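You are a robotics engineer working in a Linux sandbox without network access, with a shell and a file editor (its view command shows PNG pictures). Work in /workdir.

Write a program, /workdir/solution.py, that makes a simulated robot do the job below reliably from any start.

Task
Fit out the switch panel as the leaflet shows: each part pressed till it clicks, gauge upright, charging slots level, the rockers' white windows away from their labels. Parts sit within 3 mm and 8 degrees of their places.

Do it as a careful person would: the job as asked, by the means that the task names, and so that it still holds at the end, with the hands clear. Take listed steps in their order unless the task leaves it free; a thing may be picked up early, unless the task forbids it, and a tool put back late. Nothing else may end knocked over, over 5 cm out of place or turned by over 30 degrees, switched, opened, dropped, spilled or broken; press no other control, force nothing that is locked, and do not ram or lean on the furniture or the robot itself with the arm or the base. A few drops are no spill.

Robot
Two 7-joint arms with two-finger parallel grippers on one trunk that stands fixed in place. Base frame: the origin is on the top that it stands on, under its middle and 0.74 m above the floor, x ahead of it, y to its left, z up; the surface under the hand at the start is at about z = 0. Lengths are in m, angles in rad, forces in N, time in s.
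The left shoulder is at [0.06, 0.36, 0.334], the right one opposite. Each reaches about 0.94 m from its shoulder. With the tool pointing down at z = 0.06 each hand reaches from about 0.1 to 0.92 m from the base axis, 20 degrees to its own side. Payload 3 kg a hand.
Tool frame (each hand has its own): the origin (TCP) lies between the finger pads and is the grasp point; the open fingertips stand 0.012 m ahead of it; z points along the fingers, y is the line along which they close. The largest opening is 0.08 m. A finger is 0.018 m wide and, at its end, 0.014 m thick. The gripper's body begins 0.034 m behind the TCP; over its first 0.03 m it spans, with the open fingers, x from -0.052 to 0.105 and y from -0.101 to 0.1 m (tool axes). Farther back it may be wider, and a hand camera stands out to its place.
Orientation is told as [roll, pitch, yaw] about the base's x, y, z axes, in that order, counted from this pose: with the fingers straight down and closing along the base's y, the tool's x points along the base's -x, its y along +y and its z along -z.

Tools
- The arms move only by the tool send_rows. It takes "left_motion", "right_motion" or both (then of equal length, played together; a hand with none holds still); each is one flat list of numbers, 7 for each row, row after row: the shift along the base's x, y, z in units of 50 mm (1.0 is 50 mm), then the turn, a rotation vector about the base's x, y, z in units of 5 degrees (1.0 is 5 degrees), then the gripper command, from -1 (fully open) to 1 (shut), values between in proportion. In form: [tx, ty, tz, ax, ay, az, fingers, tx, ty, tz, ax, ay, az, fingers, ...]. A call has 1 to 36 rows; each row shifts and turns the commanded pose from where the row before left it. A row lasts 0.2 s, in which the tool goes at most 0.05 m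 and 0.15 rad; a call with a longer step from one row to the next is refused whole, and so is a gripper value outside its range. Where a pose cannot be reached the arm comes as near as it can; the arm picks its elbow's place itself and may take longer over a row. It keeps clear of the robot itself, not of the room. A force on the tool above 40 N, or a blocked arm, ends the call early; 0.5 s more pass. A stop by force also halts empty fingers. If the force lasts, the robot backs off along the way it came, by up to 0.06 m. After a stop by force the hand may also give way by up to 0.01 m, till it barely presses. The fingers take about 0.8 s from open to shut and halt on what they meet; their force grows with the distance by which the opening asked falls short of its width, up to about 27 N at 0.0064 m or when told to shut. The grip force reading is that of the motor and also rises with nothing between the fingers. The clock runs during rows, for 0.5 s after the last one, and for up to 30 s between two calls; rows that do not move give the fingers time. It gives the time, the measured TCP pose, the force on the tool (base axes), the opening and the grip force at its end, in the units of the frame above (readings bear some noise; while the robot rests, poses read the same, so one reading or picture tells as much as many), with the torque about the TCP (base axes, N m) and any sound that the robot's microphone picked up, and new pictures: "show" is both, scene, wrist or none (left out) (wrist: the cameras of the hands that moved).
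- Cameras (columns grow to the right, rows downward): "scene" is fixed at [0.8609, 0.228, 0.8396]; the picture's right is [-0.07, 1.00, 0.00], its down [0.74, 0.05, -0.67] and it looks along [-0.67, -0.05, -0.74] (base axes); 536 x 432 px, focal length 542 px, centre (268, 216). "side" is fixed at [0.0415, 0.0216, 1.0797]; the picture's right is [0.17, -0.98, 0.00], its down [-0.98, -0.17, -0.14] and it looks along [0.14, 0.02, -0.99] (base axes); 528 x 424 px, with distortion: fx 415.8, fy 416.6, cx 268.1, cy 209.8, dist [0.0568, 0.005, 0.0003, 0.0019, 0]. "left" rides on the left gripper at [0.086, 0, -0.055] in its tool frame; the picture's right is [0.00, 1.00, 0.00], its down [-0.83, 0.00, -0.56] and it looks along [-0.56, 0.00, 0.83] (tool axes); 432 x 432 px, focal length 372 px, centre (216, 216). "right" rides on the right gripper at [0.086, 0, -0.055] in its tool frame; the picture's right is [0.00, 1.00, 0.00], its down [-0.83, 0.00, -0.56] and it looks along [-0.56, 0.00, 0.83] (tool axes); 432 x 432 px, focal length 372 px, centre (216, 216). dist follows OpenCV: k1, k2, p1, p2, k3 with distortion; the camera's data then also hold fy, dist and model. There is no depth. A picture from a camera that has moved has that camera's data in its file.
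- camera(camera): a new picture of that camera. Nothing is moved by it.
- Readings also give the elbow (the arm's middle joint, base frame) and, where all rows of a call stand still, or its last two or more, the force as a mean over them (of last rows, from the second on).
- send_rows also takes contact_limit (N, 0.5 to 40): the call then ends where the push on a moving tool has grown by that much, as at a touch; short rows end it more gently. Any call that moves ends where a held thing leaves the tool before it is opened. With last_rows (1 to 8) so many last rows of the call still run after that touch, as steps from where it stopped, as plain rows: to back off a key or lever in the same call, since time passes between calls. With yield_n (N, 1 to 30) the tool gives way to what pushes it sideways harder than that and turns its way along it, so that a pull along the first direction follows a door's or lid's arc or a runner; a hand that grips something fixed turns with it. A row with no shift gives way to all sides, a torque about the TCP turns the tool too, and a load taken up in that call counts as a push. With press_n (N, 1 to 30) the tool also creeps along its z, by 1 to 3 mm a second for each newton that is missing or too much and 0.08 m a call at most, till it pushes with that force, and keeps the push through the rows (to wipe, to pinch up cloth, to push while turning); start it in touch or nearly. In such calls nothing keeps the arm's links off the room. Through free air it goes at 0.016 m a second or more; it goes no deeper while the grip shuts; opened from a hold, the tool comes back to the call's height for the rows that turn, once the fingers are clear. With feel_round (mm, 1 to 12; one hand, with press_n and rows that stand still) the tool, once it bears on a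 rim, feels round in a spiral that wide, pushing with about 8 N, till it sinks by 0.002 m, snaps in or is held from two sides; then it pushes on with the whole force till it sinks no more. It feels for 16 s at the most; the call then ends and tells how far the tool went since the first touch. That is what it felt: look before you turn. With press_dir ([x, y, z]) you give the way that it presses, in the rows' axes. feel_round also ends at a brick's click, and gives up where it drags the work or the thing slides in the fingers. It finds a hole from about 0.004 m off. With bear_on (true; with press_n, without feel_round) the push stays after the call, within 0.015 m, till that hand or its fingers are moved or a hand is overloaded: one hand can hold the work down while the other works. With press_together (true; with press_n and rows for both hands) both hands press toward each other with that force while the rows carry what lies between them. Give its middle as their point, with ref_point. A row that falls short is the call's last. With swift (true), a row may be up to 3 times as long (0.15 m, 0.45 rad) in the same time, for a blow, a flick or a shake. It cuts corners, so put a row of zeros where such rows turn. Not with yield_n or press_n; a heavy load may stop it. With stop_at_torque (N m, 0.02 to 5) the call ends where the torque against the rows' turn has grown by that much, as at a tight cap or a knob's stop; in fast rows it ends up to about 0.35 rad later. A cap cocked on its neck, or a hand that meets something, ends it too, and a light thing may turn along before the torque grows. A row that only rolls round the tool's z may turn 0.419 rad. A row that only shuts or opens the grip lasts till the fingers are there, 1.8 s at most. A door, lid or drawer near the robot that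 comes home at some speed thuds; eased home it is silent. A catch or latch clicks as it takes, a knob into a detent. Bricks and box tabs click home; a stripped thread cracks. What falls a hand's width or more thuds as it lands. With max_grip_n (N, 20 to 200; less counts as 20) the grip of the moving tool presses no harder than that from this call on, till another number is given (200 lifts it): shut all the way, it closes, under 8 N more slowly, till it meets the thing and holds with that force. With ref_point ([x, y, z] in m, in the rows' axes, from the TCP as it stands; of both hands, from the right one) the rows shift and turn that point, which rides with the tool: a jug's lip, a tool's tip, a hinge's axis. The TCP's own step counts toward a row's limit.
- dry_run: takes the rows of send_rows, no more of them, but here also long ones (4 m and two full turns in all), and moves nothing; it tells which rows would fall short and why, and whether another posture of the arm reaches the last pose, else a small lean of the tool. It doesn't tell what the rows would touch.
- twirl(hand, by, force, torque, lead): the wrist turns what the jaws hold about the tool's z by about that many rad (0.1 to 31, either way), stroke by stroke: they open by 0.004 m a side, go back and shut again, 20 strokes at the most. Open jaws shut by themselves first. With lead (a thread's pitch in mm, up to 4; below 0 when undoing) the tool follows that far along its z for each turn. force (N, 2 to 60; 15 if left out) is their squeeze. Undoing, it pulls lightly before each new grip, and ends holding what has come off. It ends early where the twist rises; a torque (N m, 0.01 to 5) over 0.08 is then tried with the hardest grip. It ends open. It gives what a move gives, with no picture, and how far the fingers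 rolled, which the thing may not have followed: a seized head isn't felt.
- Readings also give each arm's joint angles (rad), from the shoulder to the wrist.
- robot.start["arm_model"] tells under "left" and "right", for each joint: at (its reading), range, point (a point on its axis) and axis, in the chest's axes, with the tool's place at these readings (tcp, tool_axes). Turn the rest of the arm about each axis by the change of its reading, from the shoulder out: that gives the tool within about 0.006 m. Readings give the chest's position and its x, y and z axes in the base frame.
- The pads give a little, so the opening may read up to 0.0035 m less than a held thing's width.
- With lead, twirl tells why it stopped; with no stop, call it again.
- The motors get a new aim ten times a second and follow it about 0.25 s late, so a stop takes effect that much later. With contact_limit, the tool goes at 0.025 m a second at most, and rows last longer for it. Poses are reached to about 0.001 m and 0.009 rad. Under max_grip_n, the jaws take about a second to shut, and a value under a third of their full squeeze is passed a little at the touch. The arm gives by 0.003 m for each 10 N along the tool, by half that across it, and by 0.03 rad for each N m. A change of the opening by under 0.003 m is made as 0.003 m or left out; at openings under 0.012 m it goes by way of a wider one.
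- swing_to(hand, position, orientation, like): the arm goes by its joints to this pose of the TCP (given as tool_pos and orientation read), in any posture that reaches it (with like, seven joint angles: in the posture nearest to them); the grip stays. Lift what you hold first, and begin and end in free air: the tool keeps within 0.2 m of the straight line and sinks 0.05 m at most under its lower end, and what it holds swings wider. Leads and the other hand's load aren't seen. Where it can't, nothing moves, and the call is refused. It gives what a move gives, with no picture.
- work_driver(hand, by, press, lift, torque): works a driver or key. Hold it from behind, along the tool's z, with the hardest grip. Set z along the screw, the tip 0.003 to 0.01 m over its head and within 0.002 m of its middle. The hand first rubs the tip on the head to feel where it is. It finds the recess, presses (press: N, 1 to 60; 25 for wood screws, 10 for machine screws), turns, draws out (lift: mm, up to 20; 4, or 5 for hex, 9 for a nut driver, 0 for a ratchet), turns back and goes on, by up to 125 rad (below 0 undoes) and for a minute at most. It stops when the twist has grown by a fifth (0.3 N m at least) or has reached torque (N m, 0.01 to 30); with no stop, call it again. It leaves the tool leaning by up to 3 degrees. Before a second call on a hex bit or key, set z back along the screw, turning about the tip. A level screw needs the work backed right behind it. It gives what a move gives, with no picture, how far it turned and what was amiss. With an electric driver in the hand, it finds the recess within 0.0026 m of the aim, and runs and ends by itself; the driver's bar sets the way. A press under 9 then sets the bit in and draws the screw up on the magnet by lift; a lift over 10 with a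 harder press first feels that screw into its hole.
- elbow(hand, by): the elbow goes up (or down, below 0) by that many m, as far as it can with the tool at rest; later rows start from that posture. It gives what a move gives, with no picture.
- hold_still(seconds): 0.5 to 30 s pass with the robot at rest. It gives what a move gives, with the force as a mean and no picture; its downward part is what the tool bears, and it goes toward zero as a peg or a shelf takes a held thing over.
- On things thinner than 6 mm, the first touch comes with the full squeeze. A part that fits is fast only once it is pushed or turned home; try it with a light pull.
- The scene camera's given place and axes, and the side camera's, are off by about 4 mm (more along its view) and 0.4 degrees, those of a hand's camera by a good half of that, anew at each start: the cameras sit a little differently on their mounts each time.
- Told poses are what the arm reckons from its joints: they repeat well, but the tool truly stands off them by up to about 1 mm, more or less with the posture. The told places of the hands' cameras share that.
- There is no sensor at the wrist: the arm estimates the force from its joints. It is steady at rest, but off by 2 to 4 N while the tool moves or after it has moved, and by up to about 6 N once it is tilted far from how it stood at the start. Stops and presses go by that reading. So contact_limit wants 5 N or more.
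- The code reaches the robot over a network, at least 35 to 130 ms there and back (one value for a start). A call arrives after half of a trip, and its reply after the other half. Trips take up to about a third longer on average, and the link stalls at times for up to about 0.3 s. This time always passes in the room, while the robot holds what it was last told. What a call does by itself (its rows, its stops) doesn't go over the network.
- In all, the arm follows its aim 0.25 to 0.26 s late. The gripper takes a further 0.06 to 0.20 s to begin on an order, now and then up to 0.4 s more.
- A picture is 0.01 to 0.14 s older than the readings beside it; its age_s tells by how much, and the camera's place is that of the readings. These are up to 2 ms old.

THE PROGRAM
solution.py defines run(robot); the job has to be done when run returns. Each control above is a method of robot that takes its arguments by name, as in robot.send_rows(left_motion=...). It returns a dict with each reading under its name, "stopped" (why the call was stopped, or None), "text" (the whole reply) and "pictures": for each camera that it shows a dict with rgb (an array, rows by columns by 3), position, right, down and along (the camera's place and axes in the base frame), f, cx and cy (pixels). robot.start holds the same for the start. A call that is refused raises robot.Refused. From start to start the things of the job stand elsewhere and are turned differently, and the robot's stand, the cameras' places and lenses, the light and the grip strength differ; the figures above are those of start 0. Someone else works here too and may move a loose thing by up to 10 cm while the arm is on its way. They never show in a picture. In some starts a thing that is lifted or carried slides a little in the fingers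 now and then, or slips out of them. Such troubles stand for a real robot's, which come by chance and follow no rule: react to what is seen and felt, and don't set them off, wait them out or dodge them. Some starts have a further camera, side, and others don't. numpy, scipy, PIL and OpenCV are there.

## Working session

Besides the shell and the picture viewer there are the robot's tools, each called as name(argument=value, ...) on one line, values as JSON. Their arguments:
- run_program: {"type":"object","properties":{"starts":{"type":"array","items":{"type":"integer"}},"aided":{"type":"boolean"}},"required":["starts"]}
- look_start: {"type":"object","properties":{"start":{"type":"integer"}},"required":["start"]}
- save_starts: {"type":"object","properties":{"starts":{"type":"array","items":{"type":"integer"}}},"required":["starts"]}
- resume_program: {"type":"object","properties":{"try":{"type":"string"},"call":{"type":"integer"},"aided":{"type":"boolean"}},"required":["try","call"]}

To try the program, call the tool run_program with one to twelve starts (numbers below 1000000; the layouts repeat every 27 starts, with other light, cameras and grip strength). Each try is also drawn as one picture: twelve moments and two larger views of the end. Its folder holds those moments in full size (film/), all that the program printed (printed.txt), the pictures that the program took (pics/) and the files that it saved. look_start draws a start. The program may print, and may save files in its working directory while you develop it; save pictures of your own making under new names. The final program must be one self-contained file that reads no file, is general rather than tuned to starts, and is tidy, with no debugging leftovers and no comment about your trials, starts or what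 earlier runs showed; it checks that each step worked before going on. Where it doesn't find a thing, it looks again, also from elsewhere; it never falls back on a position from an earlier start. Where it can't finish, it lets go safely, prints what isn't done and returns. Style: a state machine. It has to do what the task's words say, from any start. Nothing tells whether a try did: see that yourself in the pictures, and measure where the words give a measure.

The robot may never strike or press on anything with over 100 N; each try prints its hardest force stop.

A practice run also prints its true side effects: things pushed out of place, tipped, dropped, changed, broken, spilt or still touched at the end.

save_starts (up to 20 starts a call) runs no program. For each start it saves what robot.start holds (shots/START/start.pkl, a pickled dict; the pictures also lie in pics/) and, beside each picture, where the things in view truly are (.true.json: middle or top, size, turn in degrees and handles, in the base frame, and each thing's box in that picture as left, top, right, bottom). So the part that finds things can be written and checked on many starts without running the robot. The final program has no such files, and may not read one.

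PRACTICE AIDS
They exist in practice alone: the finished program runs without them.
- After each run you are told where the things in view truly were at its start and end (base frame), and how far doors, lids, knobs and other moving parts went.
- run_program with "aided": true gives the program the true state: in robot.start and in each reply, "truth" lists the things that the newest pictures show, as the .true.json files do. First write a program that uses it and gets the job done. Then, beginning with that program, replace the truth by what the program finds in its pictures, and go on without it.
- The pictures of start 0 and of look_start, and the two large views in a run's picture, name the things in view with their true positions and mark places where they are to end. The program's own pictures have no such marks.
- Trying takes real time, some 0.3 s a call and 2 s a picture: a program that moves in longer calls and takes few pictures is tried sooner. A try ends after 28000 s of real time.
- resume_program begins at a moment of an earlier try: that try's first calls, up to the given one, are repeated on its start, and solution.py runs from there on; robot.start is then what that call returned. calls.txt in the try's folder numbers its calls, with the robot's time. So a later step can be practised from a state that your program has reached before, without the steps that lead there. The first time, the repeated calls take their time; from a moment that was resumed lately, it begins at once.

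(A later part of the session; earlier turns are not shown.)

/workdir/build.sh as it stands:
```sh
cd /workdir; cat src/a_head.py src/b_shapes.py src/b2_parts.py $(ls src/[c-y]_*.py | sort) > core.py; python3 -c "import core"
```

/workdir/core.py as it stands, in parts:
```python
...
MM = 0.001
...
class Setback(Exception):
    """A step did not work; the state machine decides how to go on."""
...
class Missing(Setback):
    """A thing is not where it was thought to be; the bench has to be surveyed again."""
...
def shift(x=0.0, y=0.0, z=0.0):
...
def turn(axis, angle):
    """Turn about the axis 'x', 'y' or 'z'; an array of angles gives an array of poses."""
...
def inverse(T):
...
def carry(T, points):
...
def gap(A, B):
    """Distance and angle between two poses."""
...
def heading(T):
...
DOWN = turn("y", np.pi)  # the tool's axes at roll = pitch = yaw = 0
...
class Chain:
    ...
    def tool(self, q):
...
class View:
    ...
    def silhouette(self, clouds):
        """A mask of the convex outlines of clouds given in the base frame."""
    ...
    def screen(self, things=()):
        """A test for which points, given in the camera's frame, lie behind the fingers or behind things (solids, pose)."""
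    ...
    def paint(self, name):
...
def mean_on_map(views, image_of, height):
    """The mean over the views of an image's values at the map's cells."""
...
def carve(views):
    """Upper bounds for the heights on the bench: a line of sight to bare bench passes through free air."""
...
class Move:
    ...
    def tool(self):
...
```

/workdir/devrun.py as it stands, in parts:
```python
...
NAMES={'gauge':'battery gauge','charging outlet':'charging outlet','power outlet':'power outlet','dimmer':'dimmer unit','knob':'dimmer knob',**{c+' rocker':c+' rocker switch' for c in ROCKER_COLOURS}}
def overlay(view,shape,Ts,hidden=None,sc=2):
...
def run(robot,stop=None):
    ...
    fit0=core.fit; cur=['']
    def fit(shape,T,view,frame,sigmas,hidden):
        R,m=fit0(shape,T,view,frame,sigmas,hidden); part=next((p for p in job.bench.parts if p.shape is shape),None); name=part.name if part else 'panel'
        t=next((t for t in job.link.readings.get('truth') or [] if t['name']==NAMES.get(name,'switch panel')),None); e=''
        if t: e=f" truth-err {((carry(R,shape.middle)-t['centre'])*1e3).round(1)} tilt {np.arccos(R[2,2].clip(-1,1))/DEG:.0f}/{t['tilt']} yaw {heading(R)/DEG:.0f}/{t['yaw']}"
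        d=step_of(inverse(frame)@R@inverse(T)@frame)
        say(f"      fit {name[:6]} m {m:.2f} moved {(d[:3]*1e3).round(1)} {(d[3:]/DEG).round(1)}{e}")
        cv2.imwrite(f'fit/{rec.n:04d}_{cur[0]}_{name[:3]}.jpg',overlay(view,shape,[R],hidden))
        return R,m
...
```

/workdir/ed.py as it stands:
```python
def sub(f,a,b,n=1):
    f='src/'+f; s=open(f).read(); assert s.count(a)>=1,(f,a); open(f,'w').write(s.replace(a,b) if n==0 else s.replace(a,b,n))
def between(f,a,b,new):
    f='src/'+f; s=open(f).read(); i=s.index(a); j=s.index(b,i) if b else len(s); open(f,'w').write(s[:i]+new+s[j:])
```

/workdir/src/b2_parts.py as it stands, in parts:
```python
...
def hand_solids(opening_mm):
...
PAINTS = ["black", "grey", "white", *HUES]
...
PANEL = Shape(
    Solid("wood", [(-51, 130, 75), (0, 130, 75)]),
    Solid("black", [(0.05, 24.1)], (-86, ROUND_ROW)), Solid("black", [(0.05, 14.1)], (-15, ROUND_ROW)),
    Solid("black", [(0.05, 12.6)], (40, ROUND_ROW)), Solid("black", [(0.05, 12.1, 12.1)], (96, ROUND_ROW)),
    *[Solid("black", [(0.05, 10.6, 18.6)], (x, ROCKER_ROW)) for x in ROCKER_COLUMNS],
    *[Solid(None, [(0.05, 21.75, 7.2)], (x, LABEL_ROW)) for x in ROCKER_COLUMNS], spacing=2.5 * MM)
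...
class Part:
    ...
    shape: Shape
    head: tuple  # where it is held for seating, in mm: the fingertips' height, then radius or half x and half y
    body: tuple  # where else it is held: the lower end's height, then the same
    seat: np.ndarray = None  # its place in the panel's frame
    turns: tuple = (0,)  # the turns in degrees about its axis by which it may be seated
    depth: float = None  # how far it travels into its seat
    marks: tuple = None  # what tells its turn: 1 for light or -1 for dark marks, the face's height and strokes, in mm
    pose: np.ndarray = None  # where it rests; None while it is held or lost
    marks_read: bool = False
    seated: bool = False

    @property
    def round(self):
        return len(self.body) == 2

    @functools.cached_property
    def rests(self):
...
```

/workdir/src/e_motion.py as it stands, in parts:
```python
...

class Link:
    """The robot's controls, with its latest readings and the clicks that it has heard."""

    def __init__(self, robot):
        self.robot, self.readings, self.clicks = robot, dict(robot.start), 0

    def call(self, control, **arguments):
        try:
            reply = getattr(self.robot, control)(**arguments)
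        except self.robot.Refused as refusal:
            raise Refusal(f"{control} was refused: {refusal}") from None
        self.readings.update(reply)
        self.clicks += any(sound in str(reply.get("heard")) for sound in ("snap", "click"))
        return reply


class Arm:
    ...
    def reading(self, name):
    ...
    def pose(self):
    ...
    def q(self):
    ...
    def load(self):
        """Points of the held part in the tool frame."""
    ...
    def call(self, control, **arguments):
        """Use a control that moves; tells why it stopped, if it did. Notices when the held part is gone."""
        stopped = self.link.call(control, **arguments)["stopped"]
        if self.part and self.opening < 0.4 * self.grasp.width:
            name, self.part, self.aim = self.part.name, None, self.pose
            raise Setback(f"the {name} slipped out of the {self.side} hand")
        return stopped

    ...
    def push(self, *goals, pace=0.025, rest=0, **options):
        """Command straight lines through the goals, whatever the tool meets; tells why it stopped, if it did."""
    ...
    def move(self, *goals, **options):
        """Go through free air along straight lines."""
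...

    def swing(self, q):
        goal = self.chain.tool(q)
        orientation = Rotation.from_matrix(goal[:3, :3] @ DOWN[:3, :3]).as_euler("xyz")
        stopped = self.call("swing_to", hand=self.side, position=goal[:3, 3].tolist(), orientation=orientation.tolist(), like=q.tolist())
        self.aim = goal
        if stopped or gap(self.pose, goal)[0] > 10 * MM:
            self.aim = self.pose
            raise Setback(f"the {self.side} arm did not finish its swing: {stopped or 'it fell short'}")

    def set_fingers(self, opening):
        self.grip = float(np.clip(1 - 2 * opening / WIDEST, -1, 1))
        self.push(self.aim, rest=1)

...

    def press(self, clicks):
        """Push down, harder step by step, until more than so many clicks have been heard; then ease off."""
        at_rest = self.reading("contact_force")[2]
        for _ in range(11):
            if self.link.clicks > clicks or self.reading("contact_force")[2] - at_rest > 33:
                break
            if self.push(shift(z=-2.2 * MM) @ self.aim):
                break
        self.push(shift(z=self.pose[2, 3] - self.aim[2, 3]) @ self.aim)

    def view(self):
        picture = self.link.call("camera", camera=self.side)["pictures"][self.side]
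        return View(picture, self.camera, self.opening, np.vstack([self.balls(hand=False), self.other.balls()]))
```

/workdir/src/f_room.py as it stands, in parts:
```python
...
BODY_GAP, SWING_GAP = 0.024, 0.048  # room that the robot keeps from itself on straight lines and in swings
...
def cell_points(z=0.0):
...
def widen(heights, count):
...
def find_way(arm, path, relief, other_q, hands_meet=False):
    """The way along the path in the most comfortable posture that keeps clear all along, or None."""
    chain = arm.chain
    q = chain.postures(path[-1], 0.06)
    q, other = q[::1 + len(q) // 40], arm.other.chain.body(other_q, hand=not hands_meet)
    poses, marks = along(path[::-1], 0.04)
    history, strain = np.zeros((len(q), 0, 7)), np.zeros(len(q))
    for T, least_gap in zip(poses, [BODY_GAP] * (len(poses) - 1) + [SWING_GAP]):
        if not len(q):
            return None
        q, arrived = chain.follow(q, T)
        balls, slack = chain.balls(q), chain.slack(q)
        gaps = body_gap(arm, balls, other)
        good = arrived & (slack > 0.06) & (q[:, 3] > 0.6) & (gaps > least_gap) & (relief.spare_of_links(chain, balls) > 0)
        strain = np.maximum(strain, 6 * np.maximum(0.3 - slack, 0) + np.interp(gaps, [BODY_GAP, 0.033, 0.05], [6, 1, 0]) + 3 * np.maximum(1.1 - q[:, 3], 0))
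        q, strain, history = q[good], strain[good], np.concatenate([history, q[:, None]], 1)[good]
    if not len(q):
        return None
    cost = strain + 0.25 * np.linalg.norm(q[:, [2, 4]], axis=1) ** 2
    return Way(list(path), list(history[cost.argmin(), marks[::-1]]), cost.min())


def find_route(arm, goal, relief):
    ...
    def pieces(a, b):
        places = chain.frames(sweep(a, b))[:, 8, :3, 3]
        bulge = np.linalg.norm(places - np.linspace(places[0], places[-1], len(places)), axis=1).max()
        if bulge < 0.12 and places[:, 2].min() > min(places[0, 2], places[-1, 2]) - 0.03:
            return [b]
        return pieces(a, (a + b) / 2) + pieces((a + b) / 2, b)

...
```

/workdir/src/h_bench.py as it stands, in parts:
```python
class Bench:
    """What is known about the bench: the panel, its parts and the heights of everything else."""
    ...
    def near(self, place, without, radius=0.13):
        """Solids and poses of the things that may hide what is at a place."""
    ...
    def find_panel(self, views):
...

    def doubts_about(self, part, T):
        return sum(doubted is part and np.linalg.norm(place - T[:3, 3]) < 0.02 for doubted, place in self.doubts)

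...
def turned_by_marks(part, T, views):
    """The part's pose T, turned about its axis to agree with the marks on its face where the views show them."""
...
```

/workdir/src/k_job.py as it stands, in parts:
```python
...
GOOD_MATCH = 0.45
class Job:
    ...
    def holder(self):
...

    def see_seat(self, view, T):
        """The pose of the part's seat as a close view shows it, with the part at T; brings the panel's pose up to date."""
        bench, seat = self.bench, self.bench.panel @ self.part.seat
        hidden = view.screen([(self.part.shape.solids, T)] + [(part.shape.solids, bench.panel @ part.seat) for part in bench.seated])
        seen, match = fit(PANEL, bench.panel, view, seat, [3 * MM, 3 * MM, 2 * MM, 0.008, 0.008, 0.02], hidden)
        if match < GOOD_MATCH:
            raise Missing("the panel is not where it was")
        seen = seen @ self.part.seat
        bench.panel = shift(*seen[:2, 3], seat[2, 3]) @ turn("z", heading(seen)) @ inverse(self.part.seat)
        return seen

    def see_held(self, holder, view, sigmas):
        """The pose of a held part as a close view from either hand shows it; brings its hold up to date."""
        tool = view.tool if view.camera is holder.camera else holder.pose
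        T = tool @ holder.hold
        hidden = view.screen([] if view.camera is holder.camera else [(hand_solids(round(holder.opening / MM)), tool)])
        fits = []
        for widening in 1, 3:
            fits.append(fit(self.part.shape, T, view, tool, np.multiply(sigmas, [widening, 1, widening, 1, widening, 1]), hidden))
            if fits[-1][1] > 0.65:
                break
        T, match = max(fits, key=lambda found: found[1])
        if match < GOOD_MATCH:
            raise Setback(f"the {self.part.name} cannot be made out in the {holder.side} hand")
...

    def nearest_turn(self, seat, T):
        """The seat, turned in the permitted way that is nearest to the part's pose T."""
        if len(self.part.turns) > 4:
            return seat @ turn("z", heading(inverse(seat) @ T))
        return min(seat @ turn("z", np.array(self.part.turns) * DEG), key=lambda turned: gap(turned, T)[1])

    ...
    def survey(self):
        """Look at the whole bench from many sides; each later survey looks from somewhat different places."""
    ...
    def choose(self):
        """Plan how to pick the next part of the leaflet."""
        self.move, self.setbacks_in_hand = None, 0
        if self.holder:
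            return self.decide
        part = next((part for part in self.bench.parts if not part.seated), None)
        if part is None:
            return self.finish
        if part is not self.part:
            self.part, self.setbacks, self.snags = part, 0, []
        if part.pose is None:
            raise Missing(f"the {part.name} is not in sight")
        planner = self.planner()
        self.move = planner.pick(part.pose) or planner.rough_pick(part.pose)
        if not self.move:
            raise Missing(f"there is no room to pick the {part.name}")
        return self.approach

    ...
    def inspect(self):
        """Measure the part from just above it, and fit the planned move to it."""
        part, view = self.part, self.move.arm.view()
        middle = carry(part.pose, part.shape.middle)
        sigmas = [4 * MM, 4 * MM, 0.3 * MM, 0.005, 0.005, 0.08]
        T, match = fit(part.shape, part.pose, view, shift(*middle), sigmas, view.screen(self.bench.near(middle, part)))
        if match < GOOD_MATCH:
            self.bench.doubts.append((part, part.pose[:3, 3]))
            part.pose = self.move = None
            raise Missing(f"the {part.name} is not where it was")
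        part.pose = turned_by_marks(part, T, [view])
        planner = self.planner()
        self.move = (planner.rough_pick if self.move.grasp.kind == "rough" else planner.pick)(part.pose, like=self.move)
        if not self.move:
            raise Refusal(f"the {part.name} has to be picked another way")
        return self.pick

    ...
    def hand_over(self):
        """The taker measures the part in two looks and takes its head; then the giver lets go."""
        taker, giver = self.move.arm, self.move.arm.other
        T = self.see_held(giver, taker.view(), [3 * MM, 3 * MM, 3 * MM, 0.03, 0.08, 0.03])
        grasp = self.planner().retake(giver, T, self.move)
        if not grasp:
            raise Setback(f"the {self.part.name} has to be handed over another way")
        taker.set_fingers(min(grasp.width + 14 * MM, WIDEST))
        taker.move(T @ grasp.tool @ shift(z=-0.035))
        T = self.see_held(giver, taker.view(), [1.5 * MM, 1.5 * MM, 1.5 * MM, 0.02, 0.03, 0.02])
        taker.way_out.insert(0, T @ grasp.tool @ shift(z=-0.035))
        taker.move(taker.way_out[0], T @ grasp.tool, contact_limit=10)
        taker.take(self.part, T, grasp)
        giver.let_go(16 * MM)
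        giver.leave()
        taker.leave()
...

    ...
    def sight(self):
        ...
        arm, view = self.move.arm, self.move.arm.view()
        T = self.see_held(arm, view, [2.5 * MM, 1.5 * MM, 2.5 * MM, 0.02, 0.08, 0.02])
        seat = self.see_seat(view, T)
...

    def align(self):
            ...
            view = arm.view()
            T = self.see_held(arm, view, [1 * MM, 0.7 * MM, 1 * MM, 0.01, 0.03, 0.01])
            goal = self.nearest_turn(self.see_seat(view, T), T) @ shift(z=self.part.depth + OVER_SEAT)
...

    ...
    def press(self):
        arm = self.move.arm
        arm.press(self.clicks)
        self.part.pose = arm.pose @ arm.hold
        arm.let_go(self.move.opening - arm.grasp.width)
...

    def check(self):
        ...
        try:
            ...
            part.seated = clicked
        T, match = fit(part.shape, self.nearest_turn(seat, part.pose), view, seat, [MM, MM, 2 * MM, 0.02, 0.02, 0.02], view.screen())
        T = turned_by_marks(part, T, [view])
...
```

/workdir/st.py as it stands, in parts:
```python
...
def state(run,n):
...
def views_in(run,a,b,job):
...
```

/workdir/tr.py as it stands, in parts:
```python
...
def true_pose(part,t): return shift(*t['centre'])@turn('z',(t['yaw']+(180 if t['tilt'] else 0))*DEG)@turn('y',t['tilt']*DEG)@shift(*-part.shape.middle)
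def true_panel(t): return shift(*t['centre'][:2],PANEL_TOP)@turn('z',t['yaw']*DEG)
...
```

View /workdir/v/a.png

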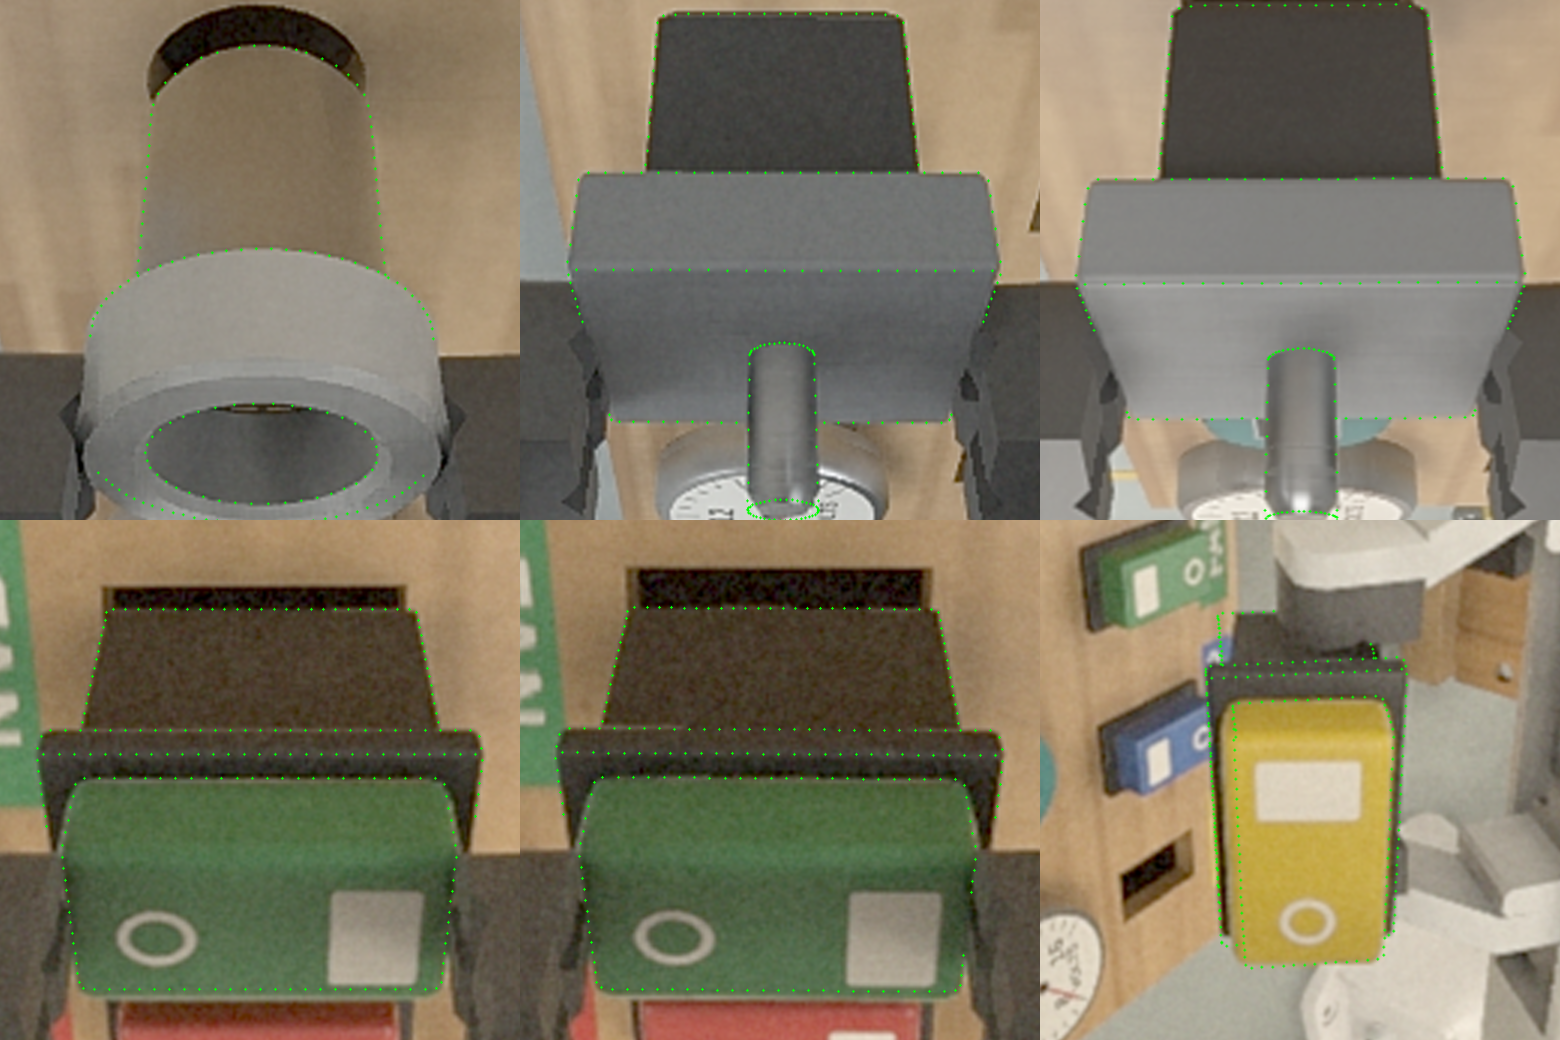

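```bash
cd /workdir && export OPENBLAS_NUM_THREADS=1; python3 - <<'EOF'
from ed import *
# --- motion
between('e_motion.py','    def swing(self, q):','    def set_fingers','''    def swing(self, q, splits=2):
        """Go to a nearby posture by the joints; if the robot finds no way, in shorter swings or else in straight lines."""
        goal = self.chain.tool(q)
        orientation = Rotation.from_matrix(goal[:3, :3] @ DOWN[:3, :3]).as_euler("xyz")
        try:
            stopped = self.call("swing_to", hand=self.side, position=goal[:3, 3].tolist(), orientation=orientation.tolist(), like=q.tolist())
        except Refusal:
            if not splits:
                return self.move(self.chain.tool((self.q + q) / 2), goal)
            self.swing((self.q + q) / 2, splits - 1)
            return self.swing(q, splits - 1)
        self.aim = goal
        if stopped or gap(self.pose, goal)[0] > 10 * MM:
            self.aim = self.pose
            raise Setback(f"the {self.side} arm did not finish its swing: {stopped or 'it fell short'}")

''')
sub('e_motion.py','''            name, self.part, self.aim = self.part.name, None, self.pose
            raise Setback(f"the {name} slipped out of the {self.side} hand")''','''            part, self.part, self.aim = self.part, None, self.pose
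            part.last_place = self.pose[:3, 3]
            raise Missing(f"the {part.name} slipped out of the {self.side} hand")''')
between('e_motion.py','    def press(self, clicks):','    def view(self)','''    def press(self, clicks, most, step=2.2 * MM):
        """Push straight down, harder step by step, until more than so many clicks have been heard; then ease off."""
        at_rest = self.reading("contact_force")
        for _ in range(14):
            force = self.reading("contact_force") - at_rest
            if self.link.clicks > clicks or force[2] > most or self.push(shift(*force[:2] * SIDEWAYS_GIVE, -step) @ self.aim):
                break
        self.push(self.pose)

''')
sub('e_motion.py','''class Link:''','''SIDEWAYS_GIVE = 0.15 * MM  # by how much the arm gives for each newton across the tool


class Link:''')
sub('f_room.py','if bulge < 0.12 and','if abs(b - a).max() < 1.3 and bulge < 0.08 and')
sub('f_room.py','''    for T, least_gap in zip(poses, [BODY_GAP] * (len(poses) - 1) + [SWING_GAP]):''','''    for T, (least_gap, least_slack) in zip(poses, [(BODY_GAP, 0.06)] * (len(poses) - 1) + [(SWING_GAP, 0.12)]):''')
sub('f_room.py','(slack > 0.06) &','(slack > least_slack) &')
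sub('b2_parts.py','''    marks_read: bool = False''','''    last_place: np.ndarray = None  # where it was when it got lost
    marks_read: bool = False''')
# --- job
between('k_job.py','    def see_seat(','    def nearest_turn','''    def see_seat(self, view, T):
        """The pose of the part's seat as a close view shows it, with the part at T; brings the panel's pose up to date."""
        bench, seat = self.bench, self.bench.panel @ self.part.seat
        hidden = view.screen([(self.part.shape.solids, T)] + [(part.shape.solids, bench.panel @ part.seat) for part in bench.seated])
        seen, match = fit(PANEL, bench.panel, [(view, hidden)], seat, [3 * MM, 3 * MM, 1.5 * MM, 0.006, 0.006, 0.02])
        if match < GOOD_MATCH:
            raise Missing("the panel is not where it was")
        seen = seen @ self.part.seat
        bench.panel = shift(*seen[:2, 3], seat[2, 3]) @ turn("z", heading(seen)) @ inverse(self.part.seat)
        return seen

    def see_held(self, holder, *views):
        """The pose of a held part as close views from either hand show it; brings its hold up to date."""
        hands = [(hand_solids(round(arm.opening / MM)), arm.pose) for arm in self.arms]
        sights = [(view, view.screen([hand for arm, hand in zip(self.arms, hands) if arm.camera is not view.camera])) for view in views]
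        T, match = fit(self.part.shape, holder.pose @ holder.hold, sights, holder.pose, [3.5 * MM, 1.2 * MM, 3.5 * MM, 0.02, 0.1, 0.02])
        if match < GOOD_MATCH:
            raise Setback(f"the {self.part.name} cannot be made out in the {holder.side} hand")
        T = turned_by_marks(self.part, T, views)
        holder.hold = inverse(holder.pose) @ T
        return T

''')
sub('k_job.py','fit(part.shape, part.pose, view, shift(*middle), sigmas, view.screen(self.bench.near(middle, part)))','fit(part.shape, part.pose, [(view, view.screen(self.bench.near(middle, part)))], shift(*middle), sigmas)')
sub('k_job.py','''            self.bench.doubts.append((part, part.pose[:3, 3]))
            part.pose = self.move = None
''','''            self.bench.doubt(part)
            self.move = None
''')
sub('k_job.py','''        if not self.move:
            raise Missing(f"there is no room to pick''','''        if not self.move:
            self.bench.doubt(part)
            raise Missing(f"there is no room to pick''')
sub('k_job.py','T = self.see_held(giver, taker.view(), [3 * MM, 3 * MM, 3 * MM, 0.03, 0.08, 0.03])','T = self.see_held(giver, giver.view(), taker.view())')
sub('k_job.py','T = self.see_held(giver, taker.view(), [1.5 * MM, 1.5 * MM, 1.5 * MM, 0.02, 0.03, 0.02])','T = self.see_held(giver, giver.view(), taker.view())')
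sub('k_job.py','The taker measures the part in two looks and takes its head','Both cameras measure the part twice while the taker comes to take its head')
sub('k_job.py','T = self.see_held(arm, view, [2.5 * MM, 1.5 * MM, 2.5 * MM, 0.02, 0.08, 0.02])','T = self.see_held(arm, view)')
sub('k_job.py','T = self.see_held(arm, view, [1 * MM, 0.7 * MM, 1 * MM, 0.01, 0.03, 0.01])','T = self.see_held(arm, view)')
sub('k_job.py','''        arm.press(self.clicks)
        self.part.pose''','''        arm.press(self.clicks, 27)
        self.part.pose''')
sub('k_job.py','''        arm.press(self.clicks)
        arm.move(over)''','''        arm.press(self.clicks, 45, 2.2 * MM * self.taps)
        arm.move(over)''')
sub('k_job.py','fit(part.shape, self.nearest_turn(seat, part.pose), view, seat, [MM, MM, 2 * MM, 0.02, 0.02, 0.02], view.screen())','fit(part.shape, self.nearest_turn(seat, part.pose), [(view, view.screen())], seat, [0.7 * MM, 0.7 * MM, 2 * MM, 0.02, 0.02, 0.02])')
sub('h_bench.py','''    def doubts_about(''','''    def doubt(self, part):
        """Give up where the part was thought to be."""
        self.doubts.append((part, part.pose[:3, 3]))
        part.pose = None

    def doubts_about(''')
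s=open('devrun.py').read()
s=s.replace("def fit(shape,T,view,frame,sigmas,hidden):\n        R,m=fit0(shape,T,view,frame,sigmas,hidden);","def fit(shape,T,sights,frame,sigmas):\n        R,m=fit0(shape,T,sights,frame,sigmas);").replace("overlay(view,shape,[R],hidden))","np.hstack([overlay(view,shape,[R],hidden) for view,hidden in sights]))")
open('devrun.py','w').write(s)
EOF
sh build.sh
cat > t46.py <<'EOF'
"""ranks of the true places among the candidates"""
from st import *
import os
def cases():
    for s in list(range(27,52))+[53]:
        V,truth=survey(s); yield s,V,truth,[]
    for run in sorted(glob.glob('runs/016*')):
        T=[l.split() for l in open(run+'/trace.txt') if ' t=' in l and l[0].isdigit()]
        for a,b in zip(T,T[1:]):
            if a[2]=='survey' and int(a[0])>10 and int(a[0])<400 or a[2]=='survey' and '28' in run and int(a[0])>10:
                job=state(run[5:],f'{int(b[0]):04d}_{b[2]}'); V,truth=views_in(run[5:],int(a[0]),int(b[0]),job); yield run[-2:]+'/'+a[0],V,truth,[p.name for p in job.bench.seated]
out=[]
for i,(s,V,truth,seated) in enumerate(cases()):
    if i%2!=int(sys.argv[1]): continue
    b=Bench(); b.find_panel(V) if not seated else setattr(b,'panel',true_panel(truth['switch panel'])); roof=carve(V); known=[carry(b.panel,PANEL.corners)]
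    for p in sorted(b.parts, key=lambda part: -PAINTS.index(part.paint)):
        if p.name in seated or NAMES[p.name] not in truth: continue
        t=truth[NAMES[p.name]]
        images = {view: view.paint(p.paint) * (1 - widen(view.silhouette(known), 2)) for view in V}; contrast=0
        for height in np.array([10, 20, 30, 40]) * MM:
            present = mean_on_map(V, images.get, height); contrast = np.maximum(contrast, cv2.GaussianBlur(present, (0, 0), 2) - cv2.GaussianBlur(present, (0, 0), 9))
        out.append((s,p.name,t['centre'],t['tilt'],contrast.astype(np.float16),roof.astype(np.float16),b.panel,[k.copy() for k in known]))
        known.append(carry(true_pose(p,t),p.shape.corners))
pickle.dump(out,open(f'v/cand{sys.argv[1]}.pkl','wb'))
EOF
python3 t46.py 0 & python3 t46.py 1; wait
cat > t47.py <<'EOF'
from st import *
D=pickle.load(open('v/cand0.pkl','rb'))+pickle.load(open('v/cand1.pkl','rb')); P=cell_points()
for wb,wd in (0,0),(0,0.3),(0.2,0.3),(0.4,0.3),(0.4,0.6),(0.8,0.6):
    R=[]
    for s,n,c,tilt,con,roof,panel,known in D:
        con,roof=con.astype(np.float32),roof.astype(np.float32); x,y,_=np.moveaxis(abs(carry(inverse(panel),P)),2,0)
        solid=(roof>0.012).astype(np.float32); blob=cv2.GaussianBlur(solid,(0,0),3)-cv2.GaussianBlur(solid,(0,0),10)
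        ok=(widen(roof,3)>0)&(roof<0.12)&~((x<0.13)&(y<0.075))
        sc=con+wb*blob; pk=(sc==widen(sc,5))&(sc>0.04)&ok
        pl=P[pk][np.argsort(-(sc-wd*np.maximum(np.hypot(x,y)-0.3,0))[pk])]; hit=np.flatnonzero(abs(pl[:,:2]-c[:2]).max(1)<0.022)
        R.append((hit[0] if len(hit) else 99,s,n[:3],tilt))
    R.sort(key=lambda r:-r[0]); print(wb,wd,len(R),np.mean([r[0] for r in R]).round(1),[(int(r[0]),*r[1:]) for r in R[:7]])
EOF
python3 t47.py
```

```text
0 0 280 2.4 [(33, '38/307', 'pow', 0), (32, '38/261', 'pow', 0), (29, '38/211', 'pow', 0), (27, 37, 'dim', 76), (20, 28, 'dim', 76), (19, 43, 'dim', 76), (19, 42, 'dim', 76)]
0 0.3 280 0.9 [(25, '38/307', 'pow', 0), (20, '38/261', 'pow', 0), (19, '38/211', 'pow', 0), (10, 37, 'dim', 76), (8, 48, 'dim', 76), (7, 28, 'dim', 76), (6, 40, 'dim', 76)]
0.2 0.3 280 0.5 [(19, '38/261', 'pow', 0), (15, '38/307', 'pow', 0), (9, '38/211', 'pow', 0), (7, 37, 'dim', 76), (6, 28, 'dim', 76), (6, 42, 'dim', 76), (6, 48, 'dim', 76)]
0.4 0.3 280 0.4 [(14, '38/307', 'pow', 0), (13, '38/261', 'pow', 0), (9, '38/211', 'pow', 0), (6, 42, 'dim', 76), (5, 37, 'dim', 76), (5, 28, 'dim', 76), (5, 48, 'dim', 76)]
0.4 0.6 280 0.3 [(11, '38/261', 'pow', 0), (9, '38/307', 'pow', 0), (7, '38/211', 'pow', 0), (3, 42, 'dim', 76), (2, 27, 'gau', 0), (2, 28, 'dim', 76), (2, 48, 'dim', 76)]
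0.8 0.6 280 0.3 [(9, '38/261', 'pow', 0), (7, '38/211', 'pow', 0), (7, '38/307', 'pow', 0), (3, 28, 'dim', 76), (3, 42, 'dim', 76), (2, 27, 'gau', 0), (2, 37, 'gau', 0)]
```

```bash
cd /workdir && ls && wc -l src/*.py core.py && cat build.sh && cat devrun.py
```

```text
__pycache__
build.sh
calls.py
core.py
crop.py
dev2.py
devlog.py
devrun.py
dump.py
ed.py
meas.py
mkset.py
mont.py
old
pics
runs
shots
solution.py
src
st.py
start0
survey_prog.py
sv.py
t10.py
t11.py
t12.py
t13.py
t14.py
t15.py
t16.py
t17.py
t18.py
t19.py
t20.py
t21.py
t22.py
t23.py
t23b.py
t24.py
t25.py
t26.py
t27.py
t28.py
t29.py
t30.py
t31.py
t32.py
t33.py
t34.py
t35.py
t36.py
t37.py
t38.py
t39.py
t40.py
t41.py
t42.py
t43.py
t44.py
t45.py
t46.py
t47.py
t9.py
tr.py
truthtab.py
v
   106 src/a_head.py
   165 src/b2_parts.py
   107 src/b_shapes.py
   116 src/c_arm.py
   211 src/d_view.py
   176 src/e_motion.py
   160 src/f_room.py
   190 src/g_find.py
   104 src/h_bench.py
   235 src/j_plan.py
   349 src/k_job.py
  1919 core.py
  3838 total
cd /workdir; cat src/a_head.py src/b_shapes.py src/b2_parts.py $(ls src/[c-y]_*.py | sort) > core.py; python3 -c "import core"
"""development harness: logs states, fits and truth; can resume from a saved state"""
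import os
os.environ['OPENBLAS_NUM_THREADS']='1'
import core,pickle,time,traceback,sys
from core import *
from devlog import Rec
NAMES={'gauge':'battery gauge','charging outlet':'charging outlet','power outlet':'power outlet','dimmer':'dimmer unit','knob':'dimmer knob',**{c+' rocker':c+' rocker switch' for c in ROCKER_COLOURS}}
def overlay(view,shape,Ts,hidden=None,sc=2):
    im=cv2.resize(view.rgb[:,:,::-1].astype(np.uint8),None,fx=sc,fy=sc,interpolation=cv2.INTER_CUBIC)
    for T,col in zip(Ts,[(0,255,0),(0,0,255),(255,255,0)]):
        _,uv,_=view.edge_points(shape,inverse(view.pose)@T,hidden or (lambda p:np.zeros(len(p),bool)))
        for u in uv: cv2.circle(im,tuple(np.round((u+0.5)*sc-0.5).astype(int).tolist()),1,col,-1)
    return im
def run(robot,stop=None):
    rec=Rec(robot); log=open('trace.txt','w'); os.makedirs('st',exist_ok=True); os.makedirs('fit',exist_ok=True)
    def say(*a): print(*a,file=log,flush=True)
    job=Job(rec) if 'arm_model' in robot.start and robot.start.get('clock',0)<0.01 else None; state=job and job.raise_hands
    if job is None:
        path=open('/workdir/resume.txt').read().split()
        job,name=pickle.load(open(path[0],'rb')); job.link.robot=rec; job.link.readings.update(robot.start); state=getattr(job,path[1] if len(path)>1 else name); rec.n=int(path[0].split('/')[-1][:4])
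    fit0=core.fit; cur=['']
    def fit(shape,T,sights,frame,sigmas):
        R,m=fit0(shape,T,sights,frame,sigmas); part=next((p for p in job.bench.parts if p.shape is shape),None); name=part.name if part else 'panel'
        t=next((t for t in job.link.readings.get('truth') or [] if t['name']==NAMES.get(name,'switch panel')),None); e=''
        if t: e=f" truth-err {((carry(R,shape.middle)-t['centre'])*1e3).round(1)} tilt {np.arccos(R[2,2].clip(-1,1))/DEG:.0f}/{t['tilt']} yaw {heading(R)/DEG:.0f}/{t['yaw']}"
        d=step_of(inverse(frame)@R@inverse(T)@frame)
        say(f"      fit {name[:6]} m {m:.2f} moved {(d[:3]*1e3).round(1)} {(d[3:]/DEG).round(1)}{e}")
        cv2.imwrite(f'fit/{rec.n:04d}_{cur[0]}_{name[:3]}.jpg',np.hstack([overlay(view,shape,[R],hidden) for view,hidden in sights]))
        return R,m
    core.fit=fit
    t0=time.time()
    while state:
        cur[0]=state.__name__
        job.link.robot=None
        for p in job.bench.parts: p.shape.aspects={}
        pickle.dump((job,cur[0]),open(f'st/{rec.n:04d}_{cur[0]}.pkl','wb')); job.link.robot=rec
        m=job.move
        say(f"{rec.n} t={job.link.readings['clock']:.0f}/{time.time()-t0:.0f} {cur[0]} [{job.part.name}]"+(f" {m.arm.side} {m.grasp.kind} {m.cost:.1f}" if m and cur[0] in('approach','hold_out','carry_to_seat','pick') else ''))
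        if stop and stop(job,cur[0]): break
        try: state=state()
        except Setback as e:
            job.trouble,state=e,job.recover; say('   !!',e)
        except Exception:
            say(traceback.format_exc()); traceback.print_exc(); break
```

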